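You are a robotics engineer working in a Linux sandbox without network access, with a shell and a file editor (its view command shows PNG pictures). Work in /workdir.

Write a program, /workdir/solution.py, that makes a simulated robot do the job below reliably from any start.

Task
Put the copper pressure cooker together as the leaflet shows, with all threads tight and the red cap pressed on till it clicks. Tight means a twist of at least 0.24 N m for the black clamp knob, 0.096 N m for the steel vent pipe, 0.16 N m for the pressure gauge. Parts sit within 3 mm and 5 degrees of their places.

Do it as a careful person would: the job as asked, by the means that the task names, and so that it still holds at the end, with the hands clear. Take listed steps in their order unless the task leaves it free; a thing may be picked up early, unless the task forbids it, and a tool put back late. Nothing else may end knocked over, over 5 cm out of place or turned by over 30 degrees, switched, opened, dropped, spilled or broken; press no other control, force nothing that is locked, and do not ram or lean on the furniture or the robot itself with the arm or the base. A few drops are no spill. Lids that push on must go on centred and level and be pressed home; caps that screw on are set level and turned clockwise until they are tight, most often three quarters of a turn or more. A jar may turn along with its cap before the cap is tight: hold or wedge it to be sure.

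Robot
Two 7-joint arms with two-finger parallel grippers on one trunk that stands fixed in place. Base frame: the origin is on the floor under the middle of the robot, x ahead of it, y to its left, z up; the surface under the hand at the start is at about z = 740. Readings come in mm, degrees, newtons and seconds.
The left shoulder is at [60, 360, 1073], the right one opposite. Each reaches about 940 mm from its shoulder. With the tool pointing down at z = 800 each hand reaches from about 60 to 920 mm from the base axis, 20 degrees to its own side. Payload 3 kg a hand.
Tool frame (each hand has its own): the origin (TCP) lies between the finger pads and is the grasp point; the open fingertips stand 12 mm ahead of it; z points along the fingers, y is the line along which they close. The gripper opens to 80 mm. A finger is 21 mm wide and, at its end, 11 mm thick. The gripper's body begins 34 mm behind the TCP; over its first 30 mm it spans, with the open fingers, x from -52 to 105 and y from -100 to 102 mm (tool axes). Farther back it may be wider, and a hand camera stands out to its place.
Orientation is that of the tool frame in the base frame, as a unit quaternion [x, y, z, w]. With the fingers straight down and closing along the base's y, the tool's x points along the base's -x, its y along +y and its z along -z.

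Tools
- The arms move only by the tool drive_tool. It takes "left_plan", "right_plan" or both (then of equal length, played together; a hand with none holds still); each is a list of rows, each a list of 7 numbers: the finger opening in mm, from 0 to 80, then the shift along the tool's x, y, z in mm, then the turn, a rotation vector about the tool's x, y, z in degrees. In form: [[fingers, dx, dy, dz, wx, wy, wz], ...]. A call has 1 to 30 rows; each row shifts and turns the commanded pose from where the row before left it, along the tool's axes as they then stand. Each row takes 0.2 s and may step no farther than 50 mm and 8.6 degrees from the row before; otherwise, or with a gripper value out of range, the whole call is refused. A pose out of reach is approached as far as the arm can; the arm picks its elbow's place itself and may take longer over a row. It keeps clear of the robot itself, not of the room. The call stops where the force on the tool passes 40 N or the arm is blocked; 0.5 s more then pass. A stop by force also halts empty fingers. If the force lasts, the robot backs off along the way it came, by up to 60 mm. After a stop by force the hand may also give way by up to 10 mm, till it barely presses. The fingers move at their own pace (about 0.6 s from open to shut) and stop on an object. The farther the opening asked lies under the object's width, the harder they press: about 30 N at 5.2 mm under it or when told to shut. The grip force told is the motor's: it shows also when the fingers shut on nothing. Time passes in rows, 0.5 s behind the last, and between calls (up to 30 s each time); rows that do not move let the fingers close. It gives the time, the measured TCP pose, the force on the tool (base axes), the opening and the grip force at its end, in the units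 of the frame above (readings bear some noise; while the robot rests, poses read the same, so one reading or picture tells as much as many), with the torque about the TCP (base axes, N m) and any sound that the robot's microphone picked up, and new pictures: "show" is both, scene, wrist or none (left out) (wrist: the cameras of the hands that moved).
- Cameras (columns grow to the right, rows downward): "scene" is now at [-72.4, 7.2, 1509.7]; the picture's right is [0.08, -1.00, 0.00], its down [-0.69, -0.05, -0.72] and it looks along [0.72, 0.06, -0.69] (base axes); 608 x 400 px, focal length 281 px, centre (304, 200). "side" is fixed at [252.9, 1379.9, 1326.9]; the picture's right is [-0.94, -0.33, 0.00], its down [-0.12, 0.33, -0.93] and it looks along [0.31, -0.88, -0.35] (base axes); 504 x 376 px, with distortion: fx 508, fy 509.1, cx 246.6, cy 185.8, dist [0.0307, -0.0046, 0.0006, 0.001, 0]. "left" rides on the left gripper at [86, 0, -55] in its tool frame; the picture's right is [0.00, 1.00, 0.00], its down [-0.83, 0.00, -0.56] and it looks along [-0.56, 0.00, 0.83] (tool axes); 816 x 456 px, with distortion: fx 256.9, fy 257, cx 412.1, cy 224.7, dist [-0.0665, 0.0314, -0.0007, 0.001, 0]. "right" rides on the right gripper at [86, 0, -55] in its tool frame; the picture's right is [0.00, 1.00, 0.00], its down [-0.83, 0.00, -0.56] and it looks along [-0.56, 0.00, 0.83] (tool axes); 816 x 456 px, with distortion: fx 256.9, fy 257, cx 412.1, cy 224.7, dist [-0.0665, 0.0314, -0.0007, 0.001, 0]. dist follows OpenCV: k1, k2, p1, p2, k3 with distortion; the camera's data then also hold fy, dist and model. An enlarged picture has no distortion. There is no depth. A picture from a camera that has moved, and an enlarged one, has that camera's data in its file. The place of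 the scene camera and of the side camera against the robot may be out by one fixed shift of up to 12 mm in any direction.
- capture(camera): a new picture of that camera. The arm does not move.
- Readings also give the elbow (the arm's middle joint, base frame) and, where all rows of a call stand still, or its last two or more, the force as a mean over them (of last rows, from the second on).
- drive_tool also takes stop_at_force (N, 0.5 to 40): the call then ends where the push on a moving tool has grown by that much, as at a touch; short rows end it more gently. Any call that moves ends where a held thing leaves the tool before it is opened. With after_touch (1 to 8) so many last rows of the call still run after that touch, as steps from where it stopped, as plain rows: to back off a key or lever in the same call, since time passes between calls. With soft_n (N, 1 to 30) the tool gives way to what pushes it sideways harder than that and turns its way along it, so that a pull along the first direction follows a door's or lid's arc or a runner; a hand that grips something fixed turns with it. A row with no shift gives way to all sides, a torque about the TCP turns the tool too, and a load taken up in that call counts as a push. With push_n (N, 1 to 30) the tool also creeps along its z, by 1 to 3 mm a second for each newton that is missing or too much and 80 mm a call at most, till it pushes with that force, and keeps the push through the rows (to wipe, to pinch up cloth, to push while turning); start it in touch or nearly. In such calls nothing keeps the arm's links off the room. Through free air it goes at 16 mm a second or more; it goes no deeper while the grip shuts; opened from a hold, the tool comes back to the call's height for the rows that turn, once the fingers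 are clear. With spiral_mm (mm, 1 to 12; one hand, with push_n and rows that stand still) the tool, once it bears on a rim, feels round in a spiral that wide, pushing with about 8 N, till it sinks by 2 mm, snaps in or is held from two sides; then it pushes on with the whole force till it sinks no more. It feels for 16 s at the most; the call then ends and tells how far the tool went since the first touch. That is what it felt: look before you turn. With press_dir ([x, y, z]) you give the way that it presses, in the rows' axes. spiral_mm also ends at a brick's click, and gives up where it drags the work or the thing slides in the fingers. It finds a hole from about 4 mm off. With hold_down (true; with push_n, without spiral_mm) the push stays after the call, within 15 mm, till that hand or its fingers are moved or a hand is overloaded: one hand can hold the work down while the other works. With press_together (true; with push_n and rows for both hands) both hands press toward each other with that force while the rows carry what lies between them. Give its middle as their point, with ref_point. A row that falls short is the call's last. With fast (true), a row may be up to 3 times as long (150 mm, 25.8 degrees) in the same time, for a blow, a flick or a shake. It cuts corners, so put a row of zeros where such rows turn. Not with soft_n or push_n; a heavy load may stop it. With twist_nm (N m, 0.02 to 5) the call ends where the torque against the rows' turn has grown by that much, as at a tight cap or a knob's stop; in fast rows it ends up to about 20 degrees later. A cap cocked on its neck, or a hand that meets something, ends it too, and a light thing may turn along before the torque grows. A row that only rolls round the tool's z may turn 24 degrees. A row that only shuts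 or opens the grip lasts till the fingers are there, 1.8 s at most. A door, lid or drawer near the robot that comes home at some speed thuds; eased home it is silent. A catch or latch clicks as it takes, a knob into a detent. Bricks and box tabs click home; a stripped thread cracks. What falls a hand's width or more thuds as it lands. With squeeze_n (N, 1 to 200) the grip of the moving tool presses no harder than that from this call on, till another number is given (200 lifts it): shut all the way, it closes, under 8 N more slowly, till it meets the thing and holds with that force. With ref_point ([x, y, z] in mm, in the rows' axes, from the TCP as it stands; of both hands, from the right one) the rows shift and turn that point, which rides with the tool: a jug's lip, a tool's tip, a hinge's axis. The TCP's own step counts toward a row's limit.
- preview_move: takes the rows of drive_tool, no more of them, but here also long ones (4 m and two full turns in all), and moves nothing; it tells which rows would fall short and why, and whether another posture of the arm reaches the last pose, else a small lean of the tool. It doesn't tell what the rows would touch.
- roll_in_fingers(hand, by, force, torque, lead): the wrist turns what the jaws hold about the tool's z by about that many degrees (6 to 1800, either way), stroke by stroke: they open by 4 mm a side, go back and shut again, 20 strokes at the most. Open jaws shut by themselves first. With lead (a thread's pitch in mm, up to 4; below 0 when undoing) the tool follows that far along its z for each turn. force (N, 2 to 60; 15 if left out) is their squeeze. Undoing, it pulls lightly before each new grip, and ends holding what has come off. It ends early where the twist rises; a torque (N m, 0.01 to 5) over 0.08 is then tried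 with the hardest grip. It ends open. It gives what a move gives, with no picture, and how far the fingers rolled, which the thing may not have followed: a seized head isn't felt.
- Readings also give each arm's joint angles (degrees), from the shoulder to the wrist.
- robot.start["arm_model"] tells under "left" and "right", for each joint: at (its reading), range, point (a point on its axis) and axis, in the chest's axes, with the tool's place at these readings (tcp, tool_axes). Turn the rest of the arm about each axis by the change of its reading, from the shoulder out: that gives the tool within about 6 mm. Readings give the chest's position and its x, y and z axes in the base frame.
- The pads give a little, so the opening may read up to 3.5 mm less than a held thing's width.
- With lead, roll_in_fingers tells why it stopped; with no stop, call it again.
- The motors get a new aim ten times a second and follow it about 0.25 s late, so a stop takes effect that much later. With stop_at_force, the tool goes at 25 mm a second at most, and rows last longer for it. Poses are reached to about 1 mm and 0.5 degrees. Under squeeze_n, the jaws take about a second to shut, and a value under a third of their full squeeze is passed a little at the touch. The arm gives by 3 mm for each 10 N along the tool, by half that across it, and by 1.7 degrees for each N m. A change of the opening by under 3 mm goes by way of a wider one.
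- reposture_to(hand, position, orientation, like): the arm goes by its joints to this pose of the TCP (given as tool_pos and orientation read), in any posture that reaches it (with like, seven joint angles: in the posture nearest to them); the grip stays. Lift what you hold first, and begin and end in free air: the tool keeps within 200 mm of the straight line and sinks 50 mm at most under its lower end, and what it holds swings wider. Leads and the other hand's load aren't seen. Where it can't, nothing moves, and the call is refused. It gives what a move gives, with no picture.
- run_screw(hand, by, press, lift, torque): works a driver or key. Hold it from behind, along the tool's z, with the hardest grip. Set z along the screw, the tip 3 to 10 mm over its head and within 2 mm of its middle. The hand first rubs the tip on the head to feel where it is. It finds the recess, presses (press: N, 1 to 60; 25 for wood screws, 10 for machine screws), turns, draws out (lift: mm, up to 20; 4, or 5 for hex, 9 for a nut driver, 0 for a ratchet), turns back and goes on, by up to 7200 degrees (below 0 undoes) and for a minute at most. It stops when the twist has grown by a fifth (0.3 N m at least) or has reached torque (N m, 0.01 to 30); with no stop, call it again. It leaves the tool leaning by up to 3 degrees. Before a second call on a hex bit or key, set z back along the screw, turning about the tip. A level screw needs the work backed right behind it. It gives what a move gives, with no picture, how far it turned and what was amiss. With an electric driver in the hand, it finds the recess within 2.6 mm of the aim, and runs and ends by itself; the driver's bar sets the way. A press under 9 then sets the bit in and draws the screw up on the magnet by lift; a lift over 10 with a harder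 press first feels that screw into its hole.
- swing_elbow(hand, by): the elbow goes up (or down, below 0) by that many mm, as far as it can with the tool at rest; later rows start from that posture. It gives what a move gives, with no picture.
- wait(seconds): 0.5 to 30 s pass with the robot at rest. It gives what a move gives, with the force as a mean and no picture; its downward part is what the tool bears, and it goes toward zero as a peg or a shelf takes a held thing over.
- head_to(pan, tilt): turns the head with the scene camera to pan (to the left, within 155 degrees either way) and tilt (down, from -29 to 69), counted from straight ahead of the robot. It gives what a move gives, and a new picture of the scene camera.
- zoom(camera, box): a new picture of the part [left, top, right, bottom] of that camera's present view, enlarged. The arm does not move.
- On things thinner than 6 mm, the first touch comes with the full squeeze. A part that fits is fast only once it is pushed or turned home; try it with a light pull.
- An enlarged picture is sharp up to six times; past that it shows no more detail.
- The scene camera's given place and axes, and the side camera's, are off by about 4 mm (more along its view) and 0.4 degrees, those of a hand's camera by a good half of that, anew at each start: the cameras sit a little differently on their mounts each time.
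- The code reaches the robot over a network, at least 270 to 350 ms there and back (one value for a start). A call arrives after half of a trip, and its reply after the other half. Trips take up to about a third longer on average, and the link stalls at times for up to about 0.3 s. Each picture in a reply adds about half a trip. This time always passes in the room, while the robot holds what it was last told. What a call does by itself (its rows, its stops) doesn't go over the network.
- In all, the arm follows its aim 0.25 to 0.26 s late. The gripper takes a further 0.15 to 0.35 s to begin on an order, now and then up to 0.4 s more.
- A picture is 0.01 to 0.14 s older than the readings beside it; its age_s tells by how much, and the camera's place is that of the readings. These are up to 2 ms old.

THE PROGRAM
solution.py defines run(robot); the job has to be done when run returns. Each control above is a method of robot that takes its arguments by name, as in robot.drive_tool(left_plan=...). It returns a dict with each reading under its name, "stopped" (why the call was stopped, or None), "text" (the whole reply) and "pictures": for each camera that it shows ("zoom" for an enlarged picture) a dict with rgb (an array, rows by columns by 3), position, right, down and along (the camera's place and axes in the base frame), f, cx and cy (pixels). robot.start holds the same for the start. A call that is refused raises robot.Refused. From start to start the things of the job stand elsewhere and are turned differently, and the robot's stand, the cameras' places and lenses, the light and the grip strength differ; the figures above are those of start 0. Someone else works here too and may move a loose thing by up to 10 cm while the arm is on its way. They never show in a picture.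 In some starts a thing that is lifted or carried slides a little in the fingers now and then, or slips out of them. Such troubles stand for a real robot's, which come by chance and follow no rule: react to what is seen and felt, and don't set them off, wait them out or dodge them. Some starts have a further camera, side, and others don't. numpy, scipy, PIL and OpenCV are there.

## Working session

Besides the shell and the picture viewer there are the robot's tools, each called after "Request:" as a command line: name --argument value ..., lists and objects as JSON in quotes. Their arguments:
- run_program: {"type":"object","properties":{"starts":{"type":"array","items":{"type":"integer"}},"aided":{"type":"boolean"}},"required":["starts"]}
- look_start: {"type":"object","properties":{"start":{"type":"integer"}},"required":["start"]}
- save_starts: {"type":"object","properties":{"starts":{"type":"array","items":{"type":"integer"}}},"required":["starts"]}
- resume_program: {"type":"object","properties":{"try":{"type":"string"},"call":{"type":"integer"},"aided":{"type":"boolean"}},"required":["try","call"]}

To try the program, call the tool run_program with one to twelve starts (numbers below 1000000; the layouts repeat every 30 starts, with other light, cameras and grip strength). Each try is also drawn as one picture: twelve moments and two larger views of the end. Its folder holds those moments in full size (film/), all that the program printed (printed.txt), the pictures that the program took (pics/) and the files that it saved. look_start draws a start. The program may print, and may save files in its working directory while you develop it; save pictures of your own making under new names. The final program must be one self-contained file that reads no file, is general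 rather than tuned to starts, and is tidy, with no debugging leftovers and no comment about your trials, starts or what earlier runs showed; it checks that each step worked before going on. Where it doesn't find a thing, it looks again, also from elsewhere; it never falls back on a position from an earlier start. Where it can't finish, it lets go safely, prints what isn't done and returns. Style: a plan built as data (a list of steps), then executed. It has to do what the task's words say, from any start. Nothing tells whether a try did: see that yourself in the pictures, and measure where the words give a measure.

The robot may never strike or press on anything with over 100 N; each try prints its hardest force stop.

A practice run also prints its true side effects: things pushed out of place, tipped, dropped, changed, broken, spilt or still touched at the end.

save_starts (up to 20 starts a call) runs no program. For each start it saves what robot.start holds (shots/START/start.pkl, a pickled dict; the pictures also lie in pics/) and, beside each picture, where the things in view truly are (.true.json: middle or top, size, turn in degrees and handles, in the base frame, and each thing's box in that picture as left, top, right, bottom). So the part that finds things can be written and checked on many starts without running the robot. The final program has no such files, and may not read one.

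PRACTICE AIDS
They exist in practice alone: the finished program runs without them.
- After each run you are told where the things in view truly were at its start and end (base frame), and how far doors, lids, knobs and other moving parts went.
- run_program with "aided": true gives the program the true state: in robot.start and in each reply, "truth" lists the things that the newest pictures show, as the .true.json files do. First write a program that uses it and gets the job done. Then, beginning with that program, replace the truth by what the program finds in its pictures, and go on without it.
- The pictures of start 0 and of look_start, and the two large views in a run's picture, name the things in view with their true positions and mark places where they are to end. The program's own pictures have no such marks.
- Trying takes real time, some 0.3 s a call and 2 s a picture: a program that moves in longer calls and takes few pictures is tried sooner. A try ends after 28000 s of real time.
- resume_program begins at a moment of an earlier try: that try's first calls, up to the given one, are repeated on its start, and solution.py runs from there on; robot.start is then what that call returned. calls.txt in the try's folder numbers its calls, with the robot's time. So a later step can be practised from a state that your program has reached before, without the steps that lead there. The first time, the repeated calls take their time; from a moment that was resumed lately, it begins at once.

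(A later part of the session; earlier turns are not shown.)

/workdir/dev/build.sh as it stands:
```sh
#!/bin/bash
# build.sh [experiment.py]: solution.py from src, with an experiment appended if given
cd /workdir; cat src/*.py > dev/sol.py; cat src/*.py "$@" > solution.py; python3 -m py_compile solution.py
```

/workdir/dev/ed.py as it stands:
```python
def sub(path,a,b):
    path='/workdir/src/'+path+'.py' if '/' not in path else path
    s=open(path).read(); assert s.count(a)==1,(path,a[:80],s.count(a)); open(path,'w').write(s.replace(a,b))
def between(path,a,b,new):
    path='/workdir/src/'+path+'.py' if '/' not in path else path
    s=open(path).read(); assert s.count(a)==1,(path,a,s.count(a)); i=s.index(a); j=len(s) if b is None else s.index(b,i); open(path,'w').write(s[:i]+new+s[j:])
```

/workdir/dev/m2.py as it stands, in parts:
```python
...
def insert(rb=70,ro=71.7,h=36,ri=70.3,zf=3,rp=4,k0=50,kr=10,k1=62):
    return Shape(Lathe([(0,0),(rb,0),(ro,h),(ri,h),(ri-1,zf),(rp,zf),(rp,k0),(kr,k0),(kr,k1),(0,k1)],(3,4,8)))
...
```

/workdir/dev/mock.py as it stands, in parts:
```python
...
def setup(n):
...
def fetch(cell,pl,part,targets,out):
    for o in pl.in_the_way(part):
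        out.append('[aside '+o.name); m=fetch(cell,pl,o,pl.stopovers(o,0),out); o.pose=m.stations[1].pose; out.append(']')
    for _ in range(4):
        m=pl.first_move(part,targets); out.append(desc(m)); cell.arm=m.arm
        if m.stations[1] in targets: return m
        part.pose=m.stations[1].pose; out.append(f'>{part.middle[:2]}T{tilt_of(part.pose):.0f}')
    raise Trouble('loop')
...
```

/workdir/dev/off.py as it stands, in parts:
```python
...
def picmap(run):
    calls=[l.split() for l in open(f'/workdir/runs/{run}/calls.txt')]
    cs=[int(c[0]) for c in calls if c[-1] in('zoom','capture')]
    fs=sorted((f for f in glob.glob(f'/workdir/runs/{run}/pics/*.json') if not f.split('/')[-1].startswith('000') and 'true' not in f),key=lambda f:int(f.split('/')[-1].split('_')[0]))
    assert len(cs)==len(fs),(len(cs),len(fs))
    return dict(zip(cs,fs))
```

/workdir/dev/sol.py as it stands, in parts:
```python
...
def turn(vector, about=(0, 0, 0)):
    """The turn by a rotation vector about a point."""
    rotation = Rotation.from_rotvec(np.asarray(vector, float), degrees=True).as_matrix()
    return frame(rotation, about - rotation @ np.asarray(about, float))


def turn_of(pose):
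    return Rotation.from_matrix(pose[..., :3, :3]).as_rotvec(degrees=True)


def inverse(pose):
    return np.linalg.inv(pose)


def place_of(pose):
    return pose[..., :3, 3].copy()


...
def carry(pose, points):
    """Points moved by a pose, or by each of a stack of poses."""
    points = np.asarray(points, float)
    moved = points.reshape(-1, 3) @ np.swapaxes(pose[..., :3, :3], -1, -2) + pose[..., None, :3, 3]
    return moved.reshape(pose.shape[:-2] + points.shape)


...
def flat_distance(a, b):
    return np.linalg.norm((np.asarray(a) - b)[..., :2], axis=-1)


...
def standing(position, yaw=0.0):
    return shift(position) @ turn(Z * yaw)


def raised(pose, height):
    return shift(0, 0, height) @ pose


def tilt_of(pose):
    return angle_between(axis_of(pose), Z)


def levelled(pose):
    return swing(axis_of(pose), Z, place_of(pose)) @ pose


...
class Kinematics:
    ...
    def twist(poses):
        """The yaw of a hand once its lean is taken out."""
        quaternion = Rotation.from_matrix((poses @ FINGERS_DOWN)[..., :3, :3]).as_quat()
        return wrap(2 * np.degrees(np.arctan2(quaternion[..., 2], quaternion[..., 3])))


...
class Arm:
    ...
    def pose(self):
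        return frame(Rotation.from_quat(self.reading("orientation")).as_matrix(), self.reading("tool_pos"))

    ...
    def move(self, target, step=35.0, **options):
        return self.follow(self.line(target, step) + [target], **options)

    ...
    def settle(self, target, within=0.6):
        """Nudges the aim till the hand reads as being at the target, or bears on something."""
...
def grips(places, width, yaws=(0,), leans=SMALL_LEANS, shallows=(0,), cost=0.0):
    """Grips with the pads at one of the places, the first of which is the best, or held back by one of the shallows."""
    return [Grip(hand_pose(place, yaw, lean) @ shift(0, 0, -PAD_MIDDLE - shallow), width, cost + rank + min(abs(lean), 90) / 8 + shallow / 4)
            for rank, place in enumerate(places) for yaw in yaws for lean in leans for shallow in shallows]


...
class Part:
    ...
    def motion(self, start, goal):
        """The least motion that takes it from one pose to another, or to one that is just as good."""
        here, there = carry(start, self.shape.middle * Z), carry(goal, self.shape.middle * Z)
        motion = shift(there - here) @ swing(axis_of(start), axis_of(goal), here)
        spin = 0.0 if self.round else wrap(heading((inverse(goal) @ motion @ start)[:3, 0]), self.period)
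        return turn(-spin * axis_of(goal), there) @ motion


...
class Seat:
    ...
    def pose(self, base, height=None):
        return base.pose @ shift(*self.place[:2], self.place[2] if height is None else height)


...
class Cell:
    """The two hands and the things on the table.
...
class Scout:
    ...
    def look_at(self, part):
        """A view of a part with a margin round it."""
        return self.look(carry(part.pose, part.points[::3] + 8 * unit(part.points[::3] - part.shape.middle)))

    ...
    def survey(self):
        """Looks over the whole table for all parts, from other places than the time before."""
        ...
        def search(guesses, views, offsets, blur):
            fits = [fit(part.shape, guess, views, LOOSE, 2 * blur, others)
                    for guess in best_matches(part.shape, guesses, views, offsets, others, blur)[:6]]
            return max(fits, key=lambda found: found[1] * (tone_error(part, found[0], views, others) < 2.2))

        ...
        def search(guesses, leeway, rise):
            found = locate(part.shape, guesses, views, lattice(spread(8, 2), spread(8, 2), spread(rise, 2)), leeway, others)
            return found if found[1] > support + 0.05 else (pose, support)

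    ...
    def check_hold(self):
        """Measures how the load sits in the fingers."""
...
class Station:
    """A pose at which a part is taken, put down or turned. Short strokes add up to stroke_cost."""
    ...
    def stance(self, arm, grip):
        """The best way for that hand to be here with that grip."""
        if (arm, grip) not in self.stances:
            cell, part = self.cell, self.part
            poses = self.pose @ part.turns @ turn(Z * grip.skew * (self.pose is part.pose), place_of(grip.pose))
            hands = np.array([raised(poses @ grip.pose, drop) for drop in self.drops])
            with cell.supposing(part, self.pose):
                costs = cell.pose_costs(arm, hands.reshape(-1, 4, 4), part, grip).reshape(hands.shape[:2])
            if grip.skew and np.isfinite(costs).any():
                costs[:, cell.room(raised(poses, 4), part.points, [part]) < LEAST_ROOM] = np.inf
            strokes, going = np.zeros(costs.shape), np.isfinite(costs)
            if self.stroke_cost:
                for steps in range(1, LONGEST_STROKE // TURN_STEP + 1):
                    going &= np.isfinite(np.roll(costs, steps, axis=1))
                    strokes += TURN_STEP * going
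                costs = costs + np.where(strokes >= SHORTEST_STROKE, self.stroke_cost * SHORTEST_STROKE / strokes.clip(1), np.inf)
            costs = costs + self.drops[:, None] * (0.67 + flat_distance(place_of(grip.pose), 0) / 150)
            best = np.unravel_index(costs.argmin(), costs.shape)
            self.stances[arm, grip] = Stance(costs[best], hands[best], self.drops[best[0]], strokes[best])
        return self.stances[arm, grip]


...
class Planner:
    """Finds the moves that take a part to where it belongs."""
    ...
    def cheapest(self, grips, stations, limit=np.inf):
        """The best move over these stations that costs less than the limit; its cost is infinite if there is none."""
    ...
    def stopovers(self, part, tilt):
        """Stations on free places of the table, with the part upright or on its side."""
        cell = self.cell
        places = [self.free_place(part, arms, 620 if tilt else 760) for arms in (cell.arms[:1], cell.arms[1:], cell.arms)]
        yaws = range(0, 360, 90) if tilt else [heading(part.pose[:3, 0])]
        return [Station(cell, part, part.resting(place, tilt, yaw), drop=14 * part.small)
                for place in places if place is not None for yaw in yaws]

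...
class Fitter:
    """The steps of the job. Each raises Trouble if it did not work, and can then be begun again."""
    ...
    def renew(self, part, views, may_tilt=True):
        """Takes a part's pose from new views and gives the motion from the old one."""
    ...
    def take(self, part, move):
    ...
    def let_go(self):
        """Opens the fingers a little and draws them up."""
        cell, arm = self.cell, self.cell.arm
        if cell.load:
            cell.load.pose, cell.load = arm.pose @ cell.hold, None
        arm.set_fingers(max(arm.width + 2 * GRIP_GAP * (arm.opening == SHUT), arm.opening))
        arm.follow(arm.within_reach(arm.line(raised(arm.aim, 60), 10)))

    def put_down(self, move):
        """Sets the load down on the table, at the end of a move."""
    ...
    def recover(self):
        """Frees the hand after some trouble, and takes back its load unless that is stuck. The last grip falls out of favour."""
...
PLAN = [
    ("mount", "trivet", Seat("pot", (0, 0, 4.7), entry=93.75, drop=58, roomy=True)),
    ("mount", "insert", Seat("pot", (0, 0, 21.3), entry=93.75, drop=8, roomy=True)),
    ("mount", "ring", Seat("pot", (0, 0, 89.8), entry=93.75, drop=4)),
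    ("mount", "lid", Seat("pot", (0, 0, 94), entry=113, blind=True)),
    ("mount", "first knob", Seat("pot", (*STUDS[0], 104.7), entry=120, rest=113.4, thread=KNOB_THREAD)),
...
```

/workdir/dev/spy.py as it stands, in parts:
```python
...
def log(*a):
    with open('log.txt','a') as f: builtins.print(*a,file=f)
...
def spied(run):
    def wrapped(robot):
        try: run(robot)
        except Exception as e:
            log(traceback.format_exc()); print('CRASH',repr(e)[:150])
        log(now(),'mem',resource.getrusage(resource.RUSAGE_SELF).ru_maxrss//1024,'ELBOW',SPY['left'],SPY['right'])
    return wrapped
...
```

```bash
cd /workdir; cat > dev/offs.py <<'E'
import re,glob,sys,numpy as np
def vec(s): return np.array([float(x) for x in s.split()])
for f in sorted(glob.glob('/workdir/runs/0[23][0-9]_*/log.txt')):
    if int(f.split('/')[3][:3])<int(sys.argv[1]): continue
    L=open(f).read().splitlines(); out={}
    for nm in ('trivet','insert'):
        mv=so=None; cur=None; res=[]
        for l in L:
            if 'MOUNT' in l: cur=l.split('MOUNT ')[1]
            if cur!=nm: continue
            if '  move '+nm in l: mv=l.split(nm)[1].split(' at')[0]
            m=re.search(r'set_on \[([^\]]*)\] T(\S+)',l)
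            if m: so=vec(m[1]); T=m[2]
            m=re.search(r'INSPECTED '+nm+r' \[([^\]]*)\]',l)
            if m and so is not None: res.append(f"{mv} set {np.hypot(*so[:2]):.1f} T{T} end {np.hypot(*vec(m[1])[:2]):.1f}")
            m=re.search(r'TROUBLE the '+nm+r' is (\S+) mm',l)
            if m and so is not None: res.append(f"{mv} set {np.hypot(*so[:2]):.1f} T{T} BAD {m[1]}")
        out[nm]=res or [f'{mv} ?']
    print(f.split('/')[3].replace('start',''),'|',';'.join(out['trivet']),'|',';'.join(out['insert']))
E
python3 dev/offs.py 29 | cut -c1-150; grep -A22 "move trivet" runs/035_start2/log.txt | tail -16 | cut -c1-200
```

```text
029_10 |  l0/1d36(27) w3.5 set 0.8 T0.3 end 0.8 |  r35/35d8(14) w19.7 set 0.4 T0.2 end 0.4
029_11 |  l0/0d36(28) w3.5 set 0.8 T0.8 end 1.0 |  r25/25(4) w19.7 set 2.1 T0.1 end 2.2
029_12 |  l0/0d36(25) w25 set 0.4 T0.2 end 1.3 |  r35/35d8(15) w19.7 set 0.5 T0.2 end 2.3
029_13 |  l0/0d36(29) w3.5 set 1.0 T1.0 end 1.1 |  r25/25(4) w19.7 set 0.8 T0.2 end 0.9
029_14 |  l0/0d36(29) w3.5 set 0.5 T1.3 end 1.1 |  r17/16(2) w19.7 set 1.6 T0.1 end 1.7
029_15 |  l0/0d36(25) w25 set 0.4 T0.1 end 0.8 |  r25/25(9) w19.7 set 2.2 T0.2 end 1.6
029_16 |  l8/8d40(35) w3.5 set 0.9 T0.2 end 2.4 |  r35/35d8(11) w19.7 set 0.2 T0.2 end 1.4
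029_37 |  l16/16d46(41) w3.5 set 0.6 T0.2 end 1.3 |  r25/25(8) w19.7 set 2.3 T0.2 end 1.6
029_8 |  l8/8d40(31) w3.5 set 0.3 T0.2 end 0.4 |  r35/35d8(15) w19.7 set 0.6 T0.1 end 1.2
029_9 |  l8/8d40(34) w3.5 set 0.1 T0.5 end 0.9 |  r25/25(7) w19.7 set 1.1 T0.1 end 1.1
030_18 |  l0/0d36(25) w25 set 1.0 T0.2 end 1.7 |  r35/35d8(13) w19.7 set 0.6 T0.2 end 1.2
030_19 |  l0/0d36(34) w3.5 set 0.7 T0.2 end 0.9 |  r25/25(4) w19.7 set 0.6 T0.1 end 0.5
030_30 |  l0/1d36(27) w25 set 0.4 T0.1 end 0.8 |  r35/35d8(12) w19.7 set 0.0 T0.2 end 0.5
030_31 |  l0/0d36(36) w3.5 set 0.3 T0.2 end 1.3 |  r25/25(4) w19.7 ?
030_32 |  l8/8d40(36) w3.5 set 0.9 T0.3 end 1.5 |  r35/35d8(12) w19.7 set 0.8 T0.1 end 0.4
030_33 |  l8/8d40(37) w3.5 set 0.4 T0.2 end 1.1 |  r25/25(4) w19.7 set 0.4 T0.2 end 1.3
030_34 |  l0/0d36(27) w25 set 0.2 T0.2 end 0.3 |  r35/35d8(15) w19.7 set 0.5 T0.2 end 0.1
030_35 |  l16/16d46(44) w3.5 set 0.6 T0.2 end 0.5 |  r16/16(2) w19.7 set 0.6 T0.1 end 0.6
030_36 |  l0/0d36(25) w25 set 0.1 T0.0 end 0.2 |  r25/25(6) w19.7 set 0.4 T0.2 end 0.4
030_47 |  l0/0d36(25) w25 set 0.8 T0.1 end 1.1 |  r35/35d8(14) w19.7 set 0.4 T0.3 end 0.6
031_5 | None ? | None ?
032_19 |  l0/0d36(34) w3.5 set 0.3 T0.3 end 1.6 |  r25/25(4) w19.7 set 0.3 T0.1 end 0.3
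032_30 |  l0/0d36(29) w25 set 0.9 T0.3 end 0.6 |  r35/35d8(12) w19.7 set 0.2 T0.1 end 0.3
032_31 |  l0/0d36(36) w3.5 set 0.2 T0.1 end 0.9 |  r25/25(4) w19.7 ?
032_32 |  l0/0d40(40) w3.5 ? | None ?
032_33 |  l8/8d40(37) w3.5 set 0.4 T0.2 end 1.6 |  r25/25(4) w19.7 set 1.4 T0.2 end 1.4
032_36 |  l9/0d36(34) w3.5 set 0.0 T0.4 end 1.2 |  r25/25(6) w19.7 set 0.6 T0.2 end 0.7
032_38 |  l8/8d40(36) w3.5 set 0.6 T0.2 end 0.6 |  r35/35d8(15) w19.7 set 0.2 T0.2 end 0.6
032_40 |  l0/0d36(28) w25 set 0.3 T0.3 end 0.7 |  r35/35d8(14) w19.7 set 0.2 T0.2 end 0.7
032_42 |  l0/0d36(25) w25 set 0.5 T0.3 end 0.7 |  r35/35d8(15) w19.7 set 0.4 T0.2 end 0.5
032_47 |  l0/0d36(25) w25 set 0.4 T0.0 end 0.9 |  r35/35d8(14) w19.7 set 0.6 T0.2 end 1.5
033_20 |  l8/8d40(36) w3.5 set 0.3 T0.2 end 0.6 |  r25/25(8) w19.7 set 0.1 T0.2 end 0.4
033_21 |  l0/0d36(32) w3.5 set 0.7 T0.3 end 1.0 |  r16/16(2) w19.7 set 0.6 T0.3 end 1.3
033_22 |  l0/0d36(25) w25 set 0.2 T0.2 end 0.8 |  r35/35d8(12) w19.7 set 0.2 T0.2 end 1.8
033_23 |  l0/0d36(27) w25 set 0.6 T0.2 end 1.1 |  r25/25(10) w19.7 set 1.0 T0.2 end 0.8
033_24 |  l8/8d40(37) w3.5 set 0.4 T0.2 end 1.1 |  r25/25(7) w19.7 set 0.8 T0.1 end 1.0
033_25 |  l0/0d36(35) w3.5 set 0.3 T0.2 end 1.5 |  r25/25(4) w19.7 set 0.4 T0.2 end 0.4
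033_26 |  l0/0d36(28) w25 set 0.5 T0.2 end 1.0 |  r25/25(4) w19.7 set 0.4 T0.0 end 0.2
033_27 |  l8/8d40(38) w3.5 set 0.5 T0.2 end 1.1 |  r16/16(2) w19.7 set 0.2 T0.2 end 0.1
033_28 |  l0/0d36(36) w3.5 set 0.3 T0.1 end 1.3 |  r25/25(4) w19.7 set 1.3 T0.2 end 1.0
033_29 |  l0/0d36(25) w25 set 0.4 T0.2 end 2.1 |  r35/35d8(16) w19.7 set 0.3 T0.1 end 0.5
035_14 |  l0/0d36(25) w25 set 0.4 T0.2 end 0.4 |  r16/16(2) w19.7 set 0.2 T0.1 end 1.1
035_16 |  l8/8d40(36) w3.5 set 0.3 T0.1 end 0.5 |  r0/0(0) w19.7 set 0.2 T0.2 end 0.8
035_2 |  l8/8d40(36) w3.5 ? |  r0/0(0) w19.7 set 0.3 T0.0 end 0.3
035_22 |  l1/0d36(25) w25 set 0.3 T0.1 end 0.5 |  r25/25(4) w19.7 set 0.3 T0.1 end 0.2
035_23 |  l0/0d36(25) w25 set 0.4 T0.2 end 0.4 |  l16/16(2) w19.7 set 1.2 T0.2 end 1.8
035_7 |  l8/8d40(36) w3.5 set 0.8 T0.2 end 1.2 |  r0/0(0) w19.7 set 0.9 T0.1 end 0.8
[276s c93 cpu137]   track pot [775.3 -31.  740.1] T0.1 y-90.0 d[-0.  0.  0.] r[ 0.  0. -0.] s0.61
[276s c94 cpu137]   hold trivet  d[-0.  0. -0.] r[-0.   0.1 -0. ] s0.69 w2.0
[290s c98 cpu137]   lower 49.1 touch=False F[-0.3  0.5 -1. ] load [775.  -31.1 789.6] T0.1 y-90.1
[295s c101 cpu137]   lower 4.5 touch=False F[-0.2 -0.1 -0.7] load [775.7 -31.2 785.3] T0.1 y-90.1
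[295s c101 cpu137]   set_on [ 0.2  0.3 45.2] T0.3 y-0.0 F [-0.2 -0.1 -0.7]  TRUE trivet [776.0, -31.0, 794.0] y180.0 T1 err[-0.3 -0.2 -0.9]  TRUE pot [776.0, -31.0, 800.0] y-90.0 T0 err[-0.6 -0.   0.1
[316s c111 cpu140]   track pot [774.8 -31.3 739.5] T0.3 y-90.2 d[ 0. -0. -0.] r[-0.  0.  0.] s0.63
[316s c111 cpu141]   track trivet [778.3 -30.9 744.9] T0.5 y-90.5 d[3.4 0.4 0.1] r[ 0.  -0.7 -0.2] s0.76
[316s c111 cpu143] MOUNT insert
[316s c111 cpu146]   ASKEW insert r25/25(10) w4.5 at [ 798. -516.  740.] 30 [ 1.6 70.7 34.4]
[329s c113 cpu146]   track insert [ 920.3 -201.4  740.3] T0.1 y0.0 d[-0.5  0.1  0.5] r[ 0.1 -0.1 -0. ] s0.58
[333s c115 cpu147]   track insert [ 920.3 -201.2  740.1] T0.2 y0.0 d[-0.1  0.  -0.2] r[ 0.1 -0.1 -0. ] s0.60
[341s c119 cpu147]   lower 12.0 touch=False F[-1.2  1.3 -0.7] [ 900.4 -269.3  774.2]
[346s c122 cpu147]   hold insert  d[-4.2 -0.4  2.5] r[ 0.1 -0.  -0.2] s0.70 w4.2
[350s c124 cpu148]   hold insert  d[ 2.8  0.2 -0.1] r[ 0.5  0.9 -0.9] s0.65 w4.0
[356s c126 cpu148]   lower 18.0 touch=True F[ 0.  -0.4  0.5] load [ 798.5 -516.1  739.6] T0.1 y30.4
[359s c128 cpu148]   move insert r0/0(0) w19.7 at [774.9 -31.2 760.8]
```

```bash
cd /workdir; cat > dev/offs2.py <<'E'
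import re,glob,sys,json,numpy as np
sys.path.insert(0,'/workdir/dev')
from off import picmap
np.set_printoptions(precision=1,suppress=True,sign=' ')
def vec(s): return np.array([float(x) for x in s.split()])
rows=[]
for f in sorted(glob.glob('/workdir/runs/0[23][0-9]_*/log.txt')):
    run=f.split('/')[3]
    if int(run[:3])<int(sys.argv[1]): continue
    L=open(f).read().splitlines()
    idx=[i for i,l in enumerate(L) if 'set_on' in l][:1]
    if not idx: continue
    i=idx[0]; h=[l for l in L[:i] if 'hold trivet' in l]
    if not h or any('MOUNT insert' in l for l in L[:i]): continue
    n=int(re.search(r' c(\d+)',h[-1])[1]); mv=[l for l in L[:i] if 'move trivet' in l][-1].split('trivet')[1].split(' at')[0]
    try: pm=picmap(run)
    except AssertionError: continue
    J=json.load(open(pm[min(pm,key=lambda c:abs(c-n))])); r=np.array(J['right'])[:2]; yaw=np.degrees(np.arctan2(r[1],r[0]))-90
    so=vec(re.search(r'set_on \[([^\]]*)\]',L[i])[1]); so=np.array([so[1],-so[0]])
    tp=[l for l in L[i:i+8] if 'track pot' in l]; tt=[l for l in L[i:i+8] if 'track trivet' in l]
    if not tp or not tt: continue
    d=(vec(re.search(r'trivet \[([^\]]*)\]',tt[0])[1])-vec(re.search(r'pot \[([^\]]*)\]',tp[0])[1]))[:2]
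    c,s=np.cos(np.radians(yaw)),np.sin(np.radians(yaw)); R=np.array([[c,s],[-s,c]])
    hold=[l for l in L[:i] if 'lower' in l][-1]
    rows.append((mv.split('w')[1],mv.split('/')[1].split('(')[0],run,round(yaw),R@(d-so),d))
for r in sorted(rows,key=lambda r:r[:2]): print(*r)
E
python3 dev/offs2.py 28
```

```text
25 0d36 029_start12 -45 [-0.6 -0.6] [-1.3  0.2]
25 0d36 029_start15 -45 [-0.1  0.8] [ 0.3  0.9]
25 0d36 030_start18 -45 [ 0.4 -0.9] [-1.4 -1.1]
25 0d36 030_start34 -45 [-0.   0.3] [ 0.2  0. ]
25 0d36 030_start36 -45 [ 0.2  0.4] [ 0.3  0. ]
25 0d36 030_start47 -45 [ 0.9  0.2] [ 1.2  0.2]
25 0d36 032_start30 -45 [ 0.1 -0.4] [ 0.5  0.2]
25 0d36 032_start40 -45 [ 0.1 -0.3] [-0.4 -0.2]
25 0d36 032_start42 -45 [ 0.6  0.1] [ 0.8  0.1]
25 0d36 032_start47 -45 [-0.7  1. ] [ 0.1  0.8]
25 0d36 033_start22 -45 [-0.5  0.5] [ 0.2  0.7]
25 0d36 033_start23 -45 [ 1.1 -0.9] [-0.4 -1. ]
25 0d36 033_start26 -45 [-0.  -0.6] [-0.7 -0.8]
25 0d36 033_start29 -45 [ 0.1  1.7] [ 1.5  1.4]
25 0d36 035_start14 -45 [-0.1 -0.4] [ 0.   0.1]
25 0d36 035_start22 -45 [ 0.5 -0.4] [-0.1 -0.8]
25 0d36 035_start23 -45 [ 0.6 -0.1] [-0.1 -0.6]
25 1d36 030_start30 -45 [-0.2 -0.4] [-0.8 -0.2]
3.5 0d36 029_start11 -90 [ 0.3 -0.3] [-0.1 -1.1]
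3.5 0d36 029_start13 -90 [ 0.1 -0.2] [-1.2 -0.2]
3.5 0d36 029_start14 -90 [-0.2  1.1] [ 1.2 -0.3]
3.5 0d36 030_start19 0 [ 0.3  0.1] [ 0.3 -0.6]
3.5 0d36 030_start31 0 [-1.2  0. ] [-1.3  0.3]
3.5 0d36 032_start19 0 [-1.8 -0.3] [-1.8 -0.6]
3.5 0d36 032_start31 0 [ 0.8 -0.4] [ 0.8 -0.6]
3.5 0d36 032_start36 -90 [-0.5 -0.6] [-0.6  0.5]
3.5 0d36 033_start21 -180 [-1.6 -0.6] [ 1.3  0. ]
3.5 0d36 033_start25 0 [-1.2 -0.3] [-1.4 -0.5]
3.5 0d36 033_start28 0 [-1.  -0.8] [-0.8 -1. ]
3.5 16d46 029_start37 -90 [-1.4  0.7] [ 1.1  1. ]
3.5 16d46 030_start35 0 [ 0.7 -0.3] [ 0.1 -0.4]
3.5 1d36 029_start10 -90 [-0.  -0.3] [-0.8 -0.6]
3.5 8d40 029_start16 -90 [-1.8  0.1] [ 0.8  2.4]
3.5 8d40 029_start8 -90 [ 0.4  0.3] [ 0.4 -0.1]
3.5 8d40 029_start9 -90 [-1.  -0.1] [ 0.   0.9]
3.5 8d40 030_start32 -180 [-2.1 -0.4] [ 1.4 -0.1]
3.5 8d40 030_start33 0 [-0.4 -0.6] [-0.6 -0.9]
3.5 8d40 032_start33 0 [-1.4 -0.7] [-1.5 -0.3]
3.5 8d40 032_start38 -90 [ 0.8 -0. ] [ 0.5 -0.4]
3.5 8d40 033_start20 -90 [ 0.2  1.1] [ 0.8 -0.2]
3.5 8d40 033_start24 -90 [-0.  -0.8] [-1.1 -0.2]
3.5 8d40 033_start27 -180 [-0.9  1.1] [ 0.4 -1.2]
3.5 8d40 035_start16 -180 [-0.3 -0. ] [ 0.5 -0.2]
3.5 8d40 035_start2 -180 [-3.2 -0.6] [ 3.5  0.4]
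3.5 8d40 035_start7 -180 [-1.7  0.2] [ 1.2  0.4]
```

```bash
cd /workdir/dev; python3 - <<'E'
from ed import *
sub('j_planner','(0.67 + flat_distance(place_of(grip.pose), 0) / 150)','(0.67 + min(flat_distance(place_of(grip.pose), 0), 20) / 20)')
E
cd ..; dev/build.sh; cd dev; cat > t4.py <<'E'
from mock import *
for n in map(int,sys.argv[1:]):
    c=setup(n); pl=Planner(c); p=c.parts['trivet']; seat=PLAN[0][2]; t=time.process_time(); out=[]; s0=place_of(p.pose)[:2]
    try: m=fetch(c,pl,p,[Station(c,p,seat.pose(c.parts['pot'],seat.rest),seat.drop)],out); out.append(f'w{m.grip.width}')
    except Trouble as e: out.append(str(e))
    print(n,'pot',place_of(c.parts['pot'].pose)[:2],s0,*out,'%.0fs'%(time.process_time()-t),flush=True)
E
(python3 t4.py 1 2 3 5 8 13 > /tmp/a3.txt &  python3 t4.py 7 11 14 16 19 21 > /tmp/b3.txt; wait); cat /tmp/a3.txt /tmp/b3.txt
```

```text
1 pot [740.   4.] [855. 217.] l16/16(4) >[810. 468.]T0 l0/0d36(25) w25 59s
2 pot [776. -31.] [895. 178.] l16/16(7) >[798. 492.]T0 l8/8d40(65) w3.5 55s
3 pot [740.   4.] [861. 225.] l0/0(4) >[786. 216.]T0 l0/0d36(25) w25 53s
5 pot [740. -66.] [881. 154.] l8/8(5) >[810. 456.]T0 l0/0d48(39) w25 55s
8 pot [740. 146.] [876. 359.] l8/8(5) >[822. 360.]T0 l0/0d36(25) w25 40s
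13 pot [740.   4.] [852. 244.] l16/16(4) >[810. 468.]T0 l0/0d36(25) w25 48s
7 pot [776. -31.] [912. 189.] l16/16(7) >[810. 468.]T0 l0/0d38(65) w3.5 53s
11 pot [740.  75.] [880. 302.] l0/0(4) >[798. 504.]T0 l0/0d36(25) w25 54s
14 pot [776.  40.] [871. 245.] l0/0(5) >[798. 516.]T0 l0/0d36(25) w25 45s
16 pot [776. -31.] [888. 183.] l8/8d40(76) w3.5 44s
19 pot [740.   4.] [851. 239.] l0/0(4) >[810. 468.]T0 l0/0d36(25) w25 48s
21 pot [740. -66.] [885. 149.] l8/8(6) >[810. 468.]T0 l0/0d46(38) w25 46s
```

```bash
cd /workdir; cat > dev/droptest.py <<'E'

# ---- dev: how far the trivet lands from where it is let go
def experiment(robot):
    cell=Cell(robot); f=Fitter(cell); f.scout.survey(); p=cell.parts['trivet']
    st=f.planner.stopovers(p,0)[0]; home=standing(place_of(st.pose),0)
    f.put_down(f.fetch(p,[Station(cell,p,home)]))
    kinds={'B':(grips([(0,0,19.5)],25,yaws=(45,),leans=(8,)),40),'B5':(grips([(0,0,19.5)],25,yaws=(45,),leans=(5,)),38),'C':(grips([(16,0,19.5)],3.5,leans=(8,)),40),'D':(grips([(0,0,19.5)],25,yaws=(45,),leans=(16,)),46),'E':(grips([(0,0,19.5)],25,yaws=(45,),leans=(0,)),48)}
    for rep in range(4):
        for k,(G,drop) in kinds.items():
            try:
                m=f.planner.cheapest(G,[Station(cell,p,p.pose)]); arm=m.arm
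                f.take(p,m)
                H=lambda: p.motion(arm.pose@cell.hold,raised(home,drop))@arm.pose
                arm.move(H(),5); f.scout.check_hold(); arm.settle(H(),0.4); f.scout.check_hold()
                P=arm.pose@cell.hold; yaw=arm.kinematics.twist(arm.pose); w=arm.width
                f.let_go(); p.pose=raised(levelled(P),-drop)
                v=[f.scout.look_at(p)]; arm.move(raised(arm.aim,50)@turn(Z*20)); v.append(f.scout.look_at(p))
                f.renew(p,v,False)
                log('RESULT',k,carry(turn(-Z*yaw),p.middle-carry(P,p.shape.middle))[:2],'spin %.1f tilt %.1f w %.1f'%(turn_of(p.pose@inverse(P))[2],tilt_of(P),w))
            except Trouble as e:
                log('RESULT',k,e); f.recover(); f.scout.survey()
run=spied(experiment)
E
dev/build.sh dev/spy.py dev/droptest.py
```

```text
(no output)
```

Request:
run_program --starts '[2,7,5,21]' --aided true

```text
start 2: the program ran to its end; ended at 1010 s after 551 calls; force stops 0; side effects: none; picture: runs/036_start2/film.png
truly, at the start (base frame, mm): copper cooker pot middle [776.0, -31.0, 800.0], turned -90.0 degrees; cross trivet middle [895.0, 178.0, 748.0], turned -53.0 degrees; steel steamer insert middle [921.0, -201.0, 771.0], turned -90.0 degrees; blue sealing ring middle [741.0, 298.0, 745.0], turned -105.0 degrees; steel cooker lid middle [728.0, -317.0, 764.0], turned -23.0 degrees; brass valve weight middle [649.0, 134.0, 757.0], turned -86.0 degrees; black clamp knob middle [650.0, 245.0, 749.0], turned -89.0 degrees; black clamp knob middle [735.0, 320.0, 749.0], turned 154.0 degrees; steel vent pipe middle [683.0, 164.0, 756.0], turned -81.0 degrees; red safety cap middle [626.0, -104.0, 756.0], turned -91.0 degrees; pressure gauge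 middle [629.0, -156.0, 771.0], turned -90.0 degrees
truly, at the end (base frame, mm): copper cooker pot middle [776.0, -31.0, 800.0], turned -90.0 degrees; cross trivet middle [810.0, 469.0, 748.0], turned 0.0 degrees; steel steamer insert middle [921.0, -201.0, 771.0], turned -90.0 degrees; blue sealing ring middle [741.0, 298.0, 745.0], turned -105.0 degrees; steel cooker lid middle [728.0, -317.0, 764.0], turned -23.0 degrees; brass valve weight middle [649.0, 134.0, 757.0], turned -86.0 degrees; black clamp knob middle [650.0, 245.0, 749.0], turned -89.0 degrees; black clamp knob middle [735.0, 320.0, 749.0], turned 154.0 degrees; steel vent pipe middle [683.0, 164.0, 756.0], turned -81.0 degrees; red safety cap middle [626.0, -104.0, 756.0], turned -91.0 degrees; pressure gauge middle [629.0, -156.0, 771.0], turned -90.0 degrees

start 7: the program ran to its end; ended at 865 s after 521 calls; force stops 0; side effects: none; picture: runs/036_start7/film.png
truly, at the start (base frame, mm): copper cooker pot middle [776.0, -31.0, 800.0], turned -90.0 degrees; cross trivet middle [912.0, 189.0, 748.0], turned -45.0 degrees; steel steamer insert middle [920.0, -229.0, 771.0], turned -84.0 degrees; blue sealing ring middle [725.0, 262.0, 745.0], turned -94.0 degrees; steel cooker lid middle [734.0, -355.0, 764.0], turned -38.0 degrees; brass valve weight middle [681.0, 244.0, 753.0], turned -141.0 degrees; black clamp knob middle [629.0, 94.0, 757.0], turned -90.0 degrees; black clamp knob middle [744.0, 274.0, 749.0], turned -171.0 degrees; steel vent pipe middle [584.0, 150.0, 756.0], turned -122.0 degrees; red safety cap middle [629.0, -106.0, 756.0], turned -90.0 degrees; pressure gauge middle [607.0, -159.0, 771.0], turned -137.0 degrees
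truly, at the end (base frame, mm): copper cooker pot middle [776.0, -31.0, 800.0], turned -90.0 degrees; cross trivet middle [810.0, 456.0, 748.0], turned 0.0 degrees; steel steamer insert middle [920.0, -229.0, 771.0], turned -84.0 degrees; blue sealing ring middle [725.0, 262.0, 745.0], turned -94.0 degrees; steel cooker lid middle [734.0, -355.0, 764.0], turned -38.0 degrees; brass valve weight middle [681.0, 244.0, 753.0], turned -141.0 degrees; black clamp knob middle [629.0, 94.0, 757.0], turned -90.0 degrees; black clamp knob middle [744.0, 274.0, 749.0], turned -171.0 degrees; steel vent pipe middle [584.0, 150.0, 756.0], turned -122.0 degrees; red safety cap middle [629.0, -106.0, 756.0], turned -90.0 degrees; pressure gauge middle [607.0, -159.0, 771.0], turned -137.0 degrees

start 5: the program ran to its end; ended at 959 s after 533 calls; force stops 0; side effects: none; picture: runs/036_start5/film.png
truly, at the start (base frame, mm): copper cooker pot middle [740.0, -66.0, 800.0], turned -90.0 degrees; cross trivet middle [881.0, 154.0, 748.0], turned 145.0 degrees; steel steamer insert middle [885.0, -237.0, 771.0], turned -90.0 degrees; blue sealing ring middle [683.0, 262.0, 745.0], turned -118.0 degrees; steel cooker lid middle [695.0, -354.0, 764.0], turned -19.0 degrees; brass valve weight middle [595.0, -73.0, 761.0], turned -89.0 degrees; black clamp knob middle [656.0, 122.0, 749.0], turned 17.0 degrees; black clamp knob middle [703.0, 237.0, 749.0], turned 43.0 degrees; steel vent pipe middle [573.0, 131.0, 756.0], turned 0.0 degrees; red safety cap middle [545.0, -131.0, 748.0], turned -67.0 degrees; pressure gauge middle [593.0, -191.0, 771.0], turned -90.0 degrees
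truly, at the end (base frame, mm): copper cooker pot middle [740.0, -66.0, 800.0], turned -90.0 degrees; cross trivet middle [809.0, 421.0, 748.0], turned 180.0 degrees; steel steamer insert middle [885.0, -237.0, 771.0], turned -90.0 degrees; blue sealing ring middle [683.0, 262.0, 745.0], turned -118.0 degrees; steel cooker lid middle [695.0, -354.0, 764.0], turned -19.0 degrees; brass valve weight middle [595.0, -73.0, 761.0], turned -89.0 degrees; black clamp knob middle [656.0, 122.0, 749.0], turned 17.0 degrees; black clamp knob middle [703.0, 237.0, 749.0], turned 43.0 degrees; steel vent pipe middle [573.0, 131.0, 756.0], turned 0.0 degrees; red safety cap middle [545.0, -131.0, 748.0], turned -67.0 degrees; pressure gauge middle [593.0, -191.0, 771.0], turned -90.0 degrees

start 21: the program ran to its end; ended at 940 s after 570 calls; force stops 0; side effects: none; picture: runs/036_start21/film.png
truly, at the start (base frame, mm): copper cooker pot middle [740.0, -66.0, 800.0], turned -90.0 degrees; cross trivet middle [885.0, 149.0, 748.0], turned -40.0 degrees; steel steamer insert middle [884.0, -237.0, 771.0], turned -80.0 degrees; blue sealing ring middle [709.0, 259.0, 745.0], turned -118.0 degrees; steel cooker lid middle [695.0, -375.0, 764.0], turned -22.0 degrees; brass valve weight middle [592.0, -65.0, 761.0], turned -83.0 degrees; black clamp knob middle [720.0, 271.0, 749.0], turned -80.0 degrees; black clamp knob middle [629.0, 125.0, 749.0], turned 45.0 degrees; steel vent pipe middle [585.0, 158.0, 756.0], turned 52.0 degrees; red safety cap middle [544.0, -130.0, 748.0], turned -30.0 degrees; pressure gauge middle [593.0, -191.0, 771.0], turned -90.0 degrees
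truly, at the end (base frame, mm): copper cooker pot middle [740.0, -66.0, 800.0], turned -90.0 degrees; cross trivet middle [810.0, 432.0, 748.0], turned 1.0 degrees; steel steamer insert middle [884.0, -237.0, 771.0], turned -80.0 degrees; blue sealing ring middle [709.0, 259.0, 745.0], turned -118.0 degrees; steel cooker lid middle [695.0, -375.0, 764.0], turned -22.0 degrees; brass valve weight middle [592.0, -65.0, 761.0], turned -83.0 degrees; black clamp knob middle [720.0, 271.0, 749.0], turned -80.0 degrees; black clamp knob middle [629.0, 125.0, 749.0], turned 45.0 degrees; steel vent pipe middle [585.0, 158.0, 756.0], turned 52.0 degrees; red safety cap middle [544.0, -130.0, 748.0], turned -30.0 degrees; pressure gauge middle [593.0, -191.0, 771.0], turned -90.0 degrees
```

```bash
cd /workdir; grep -h RESULT runs/036_*/log.txt | sort -k2,2 -s | awk '{printf "%s | ", substr($0,8); if(NR%2==0) print ""}'
```

```text
B [-3.1  0.2] spin 0.7 tilt 0.2 w 24.1 | B [ 1.5 -0.7] spin 0.5 tilt 0.2 w 24.0 | 
B [-0.   0.1] spin -0.0 tilt 0.3 w 23.9 | B [ 0.1 -0.4] spin 1.0 tilt 0.6 w 24.0 | 
B [-1.3  0.1] spin 0.6 tilt 0.2 w 24.0 | B [-2.6  1.5] spin -0.1 tilt 0.3 w 23.9 | 
B [-2.5  0.3] spin 0.9 tilt 0.2 w 23.9 | B [-2.  -0.9] spin 0.9 tilt 0.3 w 24.0 | 
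B [-0.2 -0.9] spin 0.1 tilt 0.2 w 24.1 | B [-0.5  1. ] spin 0.5 tilt 0.4 w 23.9 | 
B [-0.7 -0. ] spin 0.3 tilt 0.4 w 24.0 | B [-0.5 -0.1] spin 1.0 tilt 0.3 w 24.0 | 
B [-0.6 -0.9] spin 0.9 tilt 0.1 w 23.5 | B [-1.4  0.4] spin 1.5 tilt 0.3 w 23.6 | 
B [-1.2  1.3] spin 0.8 tilt 0.9 w 23.7 | B [ 0.7 -0.6] spin 0.3 tilt 0.4 w 23.8 | 
B5 [0.5 0.5] spin 0.8 tilt 0.3 w 24.0 | B5 [ 0.8 -0. ] spin 0.6 tilt 0.6 w 24.1 | 
B5 [0.7 0.5] spin 0.6 tilt 0.2 w 24.2 | B5 [-1.   0.4] spin 1.0 tilt 0.6 w 24.2 | 
B5 [-0.7 -0. ] spin 1.2 tilt 0.5 w 24.0 | B5 [-0.2  1.8] spin 0.7 tilt 0.4 w 24.1 | 
B5 [0.1 0.7] spin 0.9 tilt 0.1 w 24.0 | B5 [-2.3 -0.7] spin 0.6 tilt 0.5 w 23.8 | 
B5 [-0.   1.2] spin 0.7 tilt 0.4 w 23.9 | B5 [-0.8  0.9] spin 0.7 tilt 0.2 w 24.0 | 
B5 [ 0.3 -0.6] spin 2.5 tilt 0.2 w 24.0 | B5 [-1.9 -0.3] spin 0.8 tilt 0.4 w 23.9 | 
B5 [-0.2 -1.3] spin 1.2 tilt 0.5 w 23.6 | B5 [ 0.3 -0.6] spin 0.3 tilt 0.3 w 23.8 | 
B5 [ 0.1 -0.8] spin 2.0 tilt 0.7 w 23.5 | B5 [ 0.3 -0.9] spin 1.6 tilt 1.2 w 23.5 | 
C [-0.7 -0.7] spin 0.1 tilt 0.2 w 2.3 | C [-1.6 -0.6] spin 0.1 tilt 0.7 w 2.3 | 
C [ 0.1 -0.5] spin 0.0 tilt 0.9 w 2.4 | C [ 0.3 -0.8] spin -0.0 tilt 0.2 w 2.2 | 
C [-0.1 -0.4] spin 0.1 tilt 0.1 w 2.1 | C [-0.   0.7] spin 0.1 tilt 0.2 w 1.8 | 
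C [ 1.8 -0.3] spin 0.0 tilt 0.2 w 2.2 | C [-8.6 -0.2] spin 0.1 tilt 0.2 w 2.2 | 
C [ 0.  -0.3] spin 0.2 tilt 0.3 w 2.1 | C [-0.1 -0.3] spin 0.0 tilt 0.1 w 2.0 | 
C [ 1.6 -0.3] spin 0.1 tilt 0.2 w 2.0 | C [ 0.2 -0.3] spin 0.1 tilt 0.2 w 2.2 | 
C [ 0.7 -0.1] spin -0.1 tilt 0.9 w 1.9 | C [-0.5 -0.5] spin 0.1 tilt 1.1 w 1.8 | 
C [ 1.4 -0.5] spin -0.1 tilt 0.2 w 1.8 | C [-0.7 -0.4] spin -0.0 tilt 0.1 w 2.0 | 
D [1.4 0.6] spin -0.0 tilt 0.2 w 25.0 | D [1. 0.] spin -0.3 tilt 0.3 w 25.0 | 
D [ 0.9 -0. ] spin 0.2 tilt 0.2 w 24.9 | D the trivet does not come up | 
D [0.4 0.7] spin 1.5 tilt 0.3 w 25.0 | D [-0.3 -0.4] spin 0.1 tilt 0.2 w 24.8 | 
D [0.4 0.8] spin -0.3 tilt 0.8 w 24.6 | D [0.  1.2] spin -0.4 tilt 0.8 w 24.5 | 
D [ 1. -0.] spin -0.0 tilt 0.3 w 24.3 | D [0.5 0.2] spin 0.0 tilt 0.2 w 24.7 | 
D [-0.1 -0.9] spin -0.5 tilt 0.1 w 24.5 | D [ 1.6 -0.2] spin -0.3 tilt 0.0 w 24.7 | 
D [-0.2  1. ] spin -0.2 tilt 0.2 w 24.3 | D [0.7 0.8] spin 0.3 tilt 0.1 w 24.0 | 
D [-0.2  0.1] spin 1.3 tilt 0.4 w 24.3 | D [-0.  1.] spin 1.3 tilt 0.5 w 24.2 | 
E [0.1 0.1] spin -0.2 tilt 0.2 w 24.0 | E [ 0.5 -0.4] spin 0.2 tilt 0.2 w 23.9 | 
E the trivet does not come up | E [0.5 0.1] spin 0.3 tilt 0.3 w 23.8 | 
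E [-0.3  0.4] spin -1.0 tilt 0.5 w 23.6 | E [-0.2 -0.7] spin 0.4 tilt 0.1 w 23.6 | 
E [-0.3 -0.8] spin 1.4 tilt 0.6 w 23.6 | E [-0.2  0.4] spin 0.9 tilt 0.9 w 23.7 | 
E [-2.3  1.6] spin 0.8 tilt 0.1 w 23.7 | E [0.3 0.1] spin 1.0 tilt 1.0 w 23.5 | 
E [-0.1  0.2] spin -0.5 tilt 0.5 w 23.9 | E [-0.6 -0.2] spin 0.1 tilt 0.7 w 23.8 | 
E [-0.4  0.1] spin -0.3 tilt 0.2 w 23.5 | E [-0.2 -0.3] spin -0.2 tilt 0.3 w 23.2 | 
E [ 0.6 -0.7] spin 0.3 tilt 0.3 w 23.4 | E [-0.1 -0.5] spin -0.0 tilt 0.0 w 23.4 | 
```

```bash
cd /workdir; grep -h -B4 "RESULT . the" runs/036_*/log.txt | cut -c1-170; grep -B7 "RESULT C \[-8.6\|RESULT B \[-3.1\|RESULT E \[-2.3" runs/036_*/log.txt | cut -c6-170; grep -c RESULT runs/036_*/log.txt; grep -h '!' runs/036_*/log.txt | cut -c1-150 | awk '{$1=$2=$3="";print}' | sort | uniq -c
```

```text
[712s c395 cpu105]   track trivet [811.4 466.7 739.7] T0.1 y90.0 d[ 0.3 -0.3 -0.7] r[0.  0.1 0. ] s0.61
[716s c397 cpu105]   track trivet [811.3 466.8 739.8] T0.1 y90.0 d[ 0.3 -0.2 -0.7] r[-0.1  0.1 -0. ] s0.61
[723s c400 cpu105]   lower 12.0 touch=False F[-0.1 -0.3 -0.1] [811.3 467.1 763.7]
[728s c402 cpu105]    ! drive_tool ['stopped in row 7 (left hand): the held thing left the tool; the commanded pose is now the measured one']
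RESULT E the trivet does not come up
--
[907s c497 cpu137]   track trivet [810.4 467.2 739.4] T0.3 y-0.1 d[-0.2 -0.1 -0.5] r[-0.2  0.1 -0.1] s0.60
[912s c499 cpu137]   track trivet [810.  467.6 740.5] T0.3 y-0.1 d[-0.2  0.3  0.6] r[-0.3  0.1 -0.1] s0.63
[918s c501 cpu137]   lower 12.0 touch=False F[-0.6 -0.5  0.5] [809.6 468.  763.1]
[922s c503 cpu137]    ! drive_tool ['stopped in row 7 (left hand): the held thing left the tool; the commanded pose is now the measured one']
RESULT D the trivet does not come up
036_start2/log.txt-[209s c77 cpu76]   track trivet [809.4 466.7 739.7] T0.0 y90.1 d[ 0.1 -0.5 -0.2] r[ 0.  -0.   0.1] s0.62
036_start2/log.txt-[214s c79 cpu76]   track trivet [809.4 466.6 739.4] T0.1 y90.1 d[ 0.  -0.2 -0.3] r[ 0.  -0.1  0. ] s0.61
036_start2/log.txt-[222s c83 cpu76]   lower 12.0 touch=False F[-1.   0.8 -0.1] [808.4 465.9 763.2]
036_start2/log.txt-[228s c88 cpu77]   hold trivet  d[-3.1 -0.3  1.1] r[ 0.4 -0.4  0.1] s0.74 w24.2
036_start2/log.txt-[231s c90 cpu77]   hold trivet  d[ 0.3  0.  -0.2] r[ 0.1 -0.1  0.1] s0.73 w24.2
036_start2/log.txt-[234s c93 cpu77]   hold trivet  d[ 0.  0. -0.] r[ 0.1 -0.   0.1] s0.73 w24.1
036_start2/log.txt-[241s c98 cpu78]   track trivet [808.  470.  740.1] T0.1 y90.4 d[-2.   2.3  0.3] r[-0.1  0.   0.7] s0.67
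036_start2/log.txt:RESULT B [-3.1  0.2] spin 0.7 tilt 0.2 w 24.1

036_start21/log.txt-[833s c497 cpu118]   track trivet [808.6 432.7 739.7] T0.5 y0.2 d[ 0.2 -0.1 -0.2] r[0.3 0.4 0.2] s0.60
036_start21/log.txt-[837s c499 cpu119]   track trivet [808.3 432.8 740.7] T0.4 y0.3 d[-0.2  0.1  0.8] r[ 0.4 -0.1  0.2] s0.67
036_start21/log.txt-[848s c506 cpu119]   lower 12.0 touch=False F[0.4 0.4 0.4] [823.7 432.5 763.1]
036_start21/log.txt-[852s c509 cpu119]   hold trivet  d[-0.3 -0.2  0.2] r[ 0.1 -1.1 -0. ] s0.76 w2.2
036_start21/log.txt-[854s c511 cpu119]   hold trivet  d[-0.  0. -0.] r[ 0.  -0.3  0. ] s0.78 w2.2
036_start21/log.txt-[861s c517 cpu119]   hold trivet  d[ 0. -0. -0.] r[0.  0.2 0. ] s0.80 w2.2
036_start21/log.txt-[868s c522 cpu120]   track trivet [802.3 430.9 740.6] T0.1 y0.3 d[-8.6 -0.2 -0. ] r[-0.   0.1  0.1] s0.56
036_start21/log.txt:RESULT C [-8.6 -0.2] spin 0.1 tilt 0.2 w 2.2

036_start5/log.txt-[362s c165 cpu86]   track trivet [810.5 419.7 739.9] T0.1 y0.3 d[ 0.1  0.1 -0.1] r[-0.1 -0.   0. ] s0.59
036_start5/log.txt-[367s c167 cpu86]   track trivet [810.8 419.3 738.6] T0.2 y0.3 d[ 0.4 -0.5 -1.4] r[-0.2  0.  -0. ] s0.57
036_start5/log.txt-[376s c171 cpu86]   lower 12.0 touch=False F[ 0.6 -0.5 -0.5] [810.8 419.2 761.8]
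036_start5/log.txt-[380s c174 cpu87]   hold trivet  d[-3.5 -0.1  1.4] r[0.6 0.  0.4] s0.67 w23.9
036_start5/log.txt-[383s c176 cpu87]   hold trivet  d[ 0.  0. -0.] r[ 0.2  0.2 -0.1] s0.66 w23.9
036_start5/log.txt-[387s c179 cpu87]   hold trivet  d[-0.  0.  0.] r[ 0.1 -0.   0.1] s0.66 w23.7
036_start5/log.txt-[394s c184 cpu88]   track trivet [809.1 422.7 739.6] T0.2 y0.9 d[-0.6  2.8 -0.5] r[-0.2 -0.   0.8] s0.52
036_start5/log.txt:RESULT E [-2.3  1.6] spin 0.8 tilt 0.1 w 23.7
runs/036_start2/log.txt:20
runs/036_start21/log.txt:20
runs/036_start5/log.txt:20
runs/036_start7/log.txt:20
      2    ! drive_tool ['stopped in row 7 (left hand): the held thing left the tool; the commanded pose is now the measured one']
```

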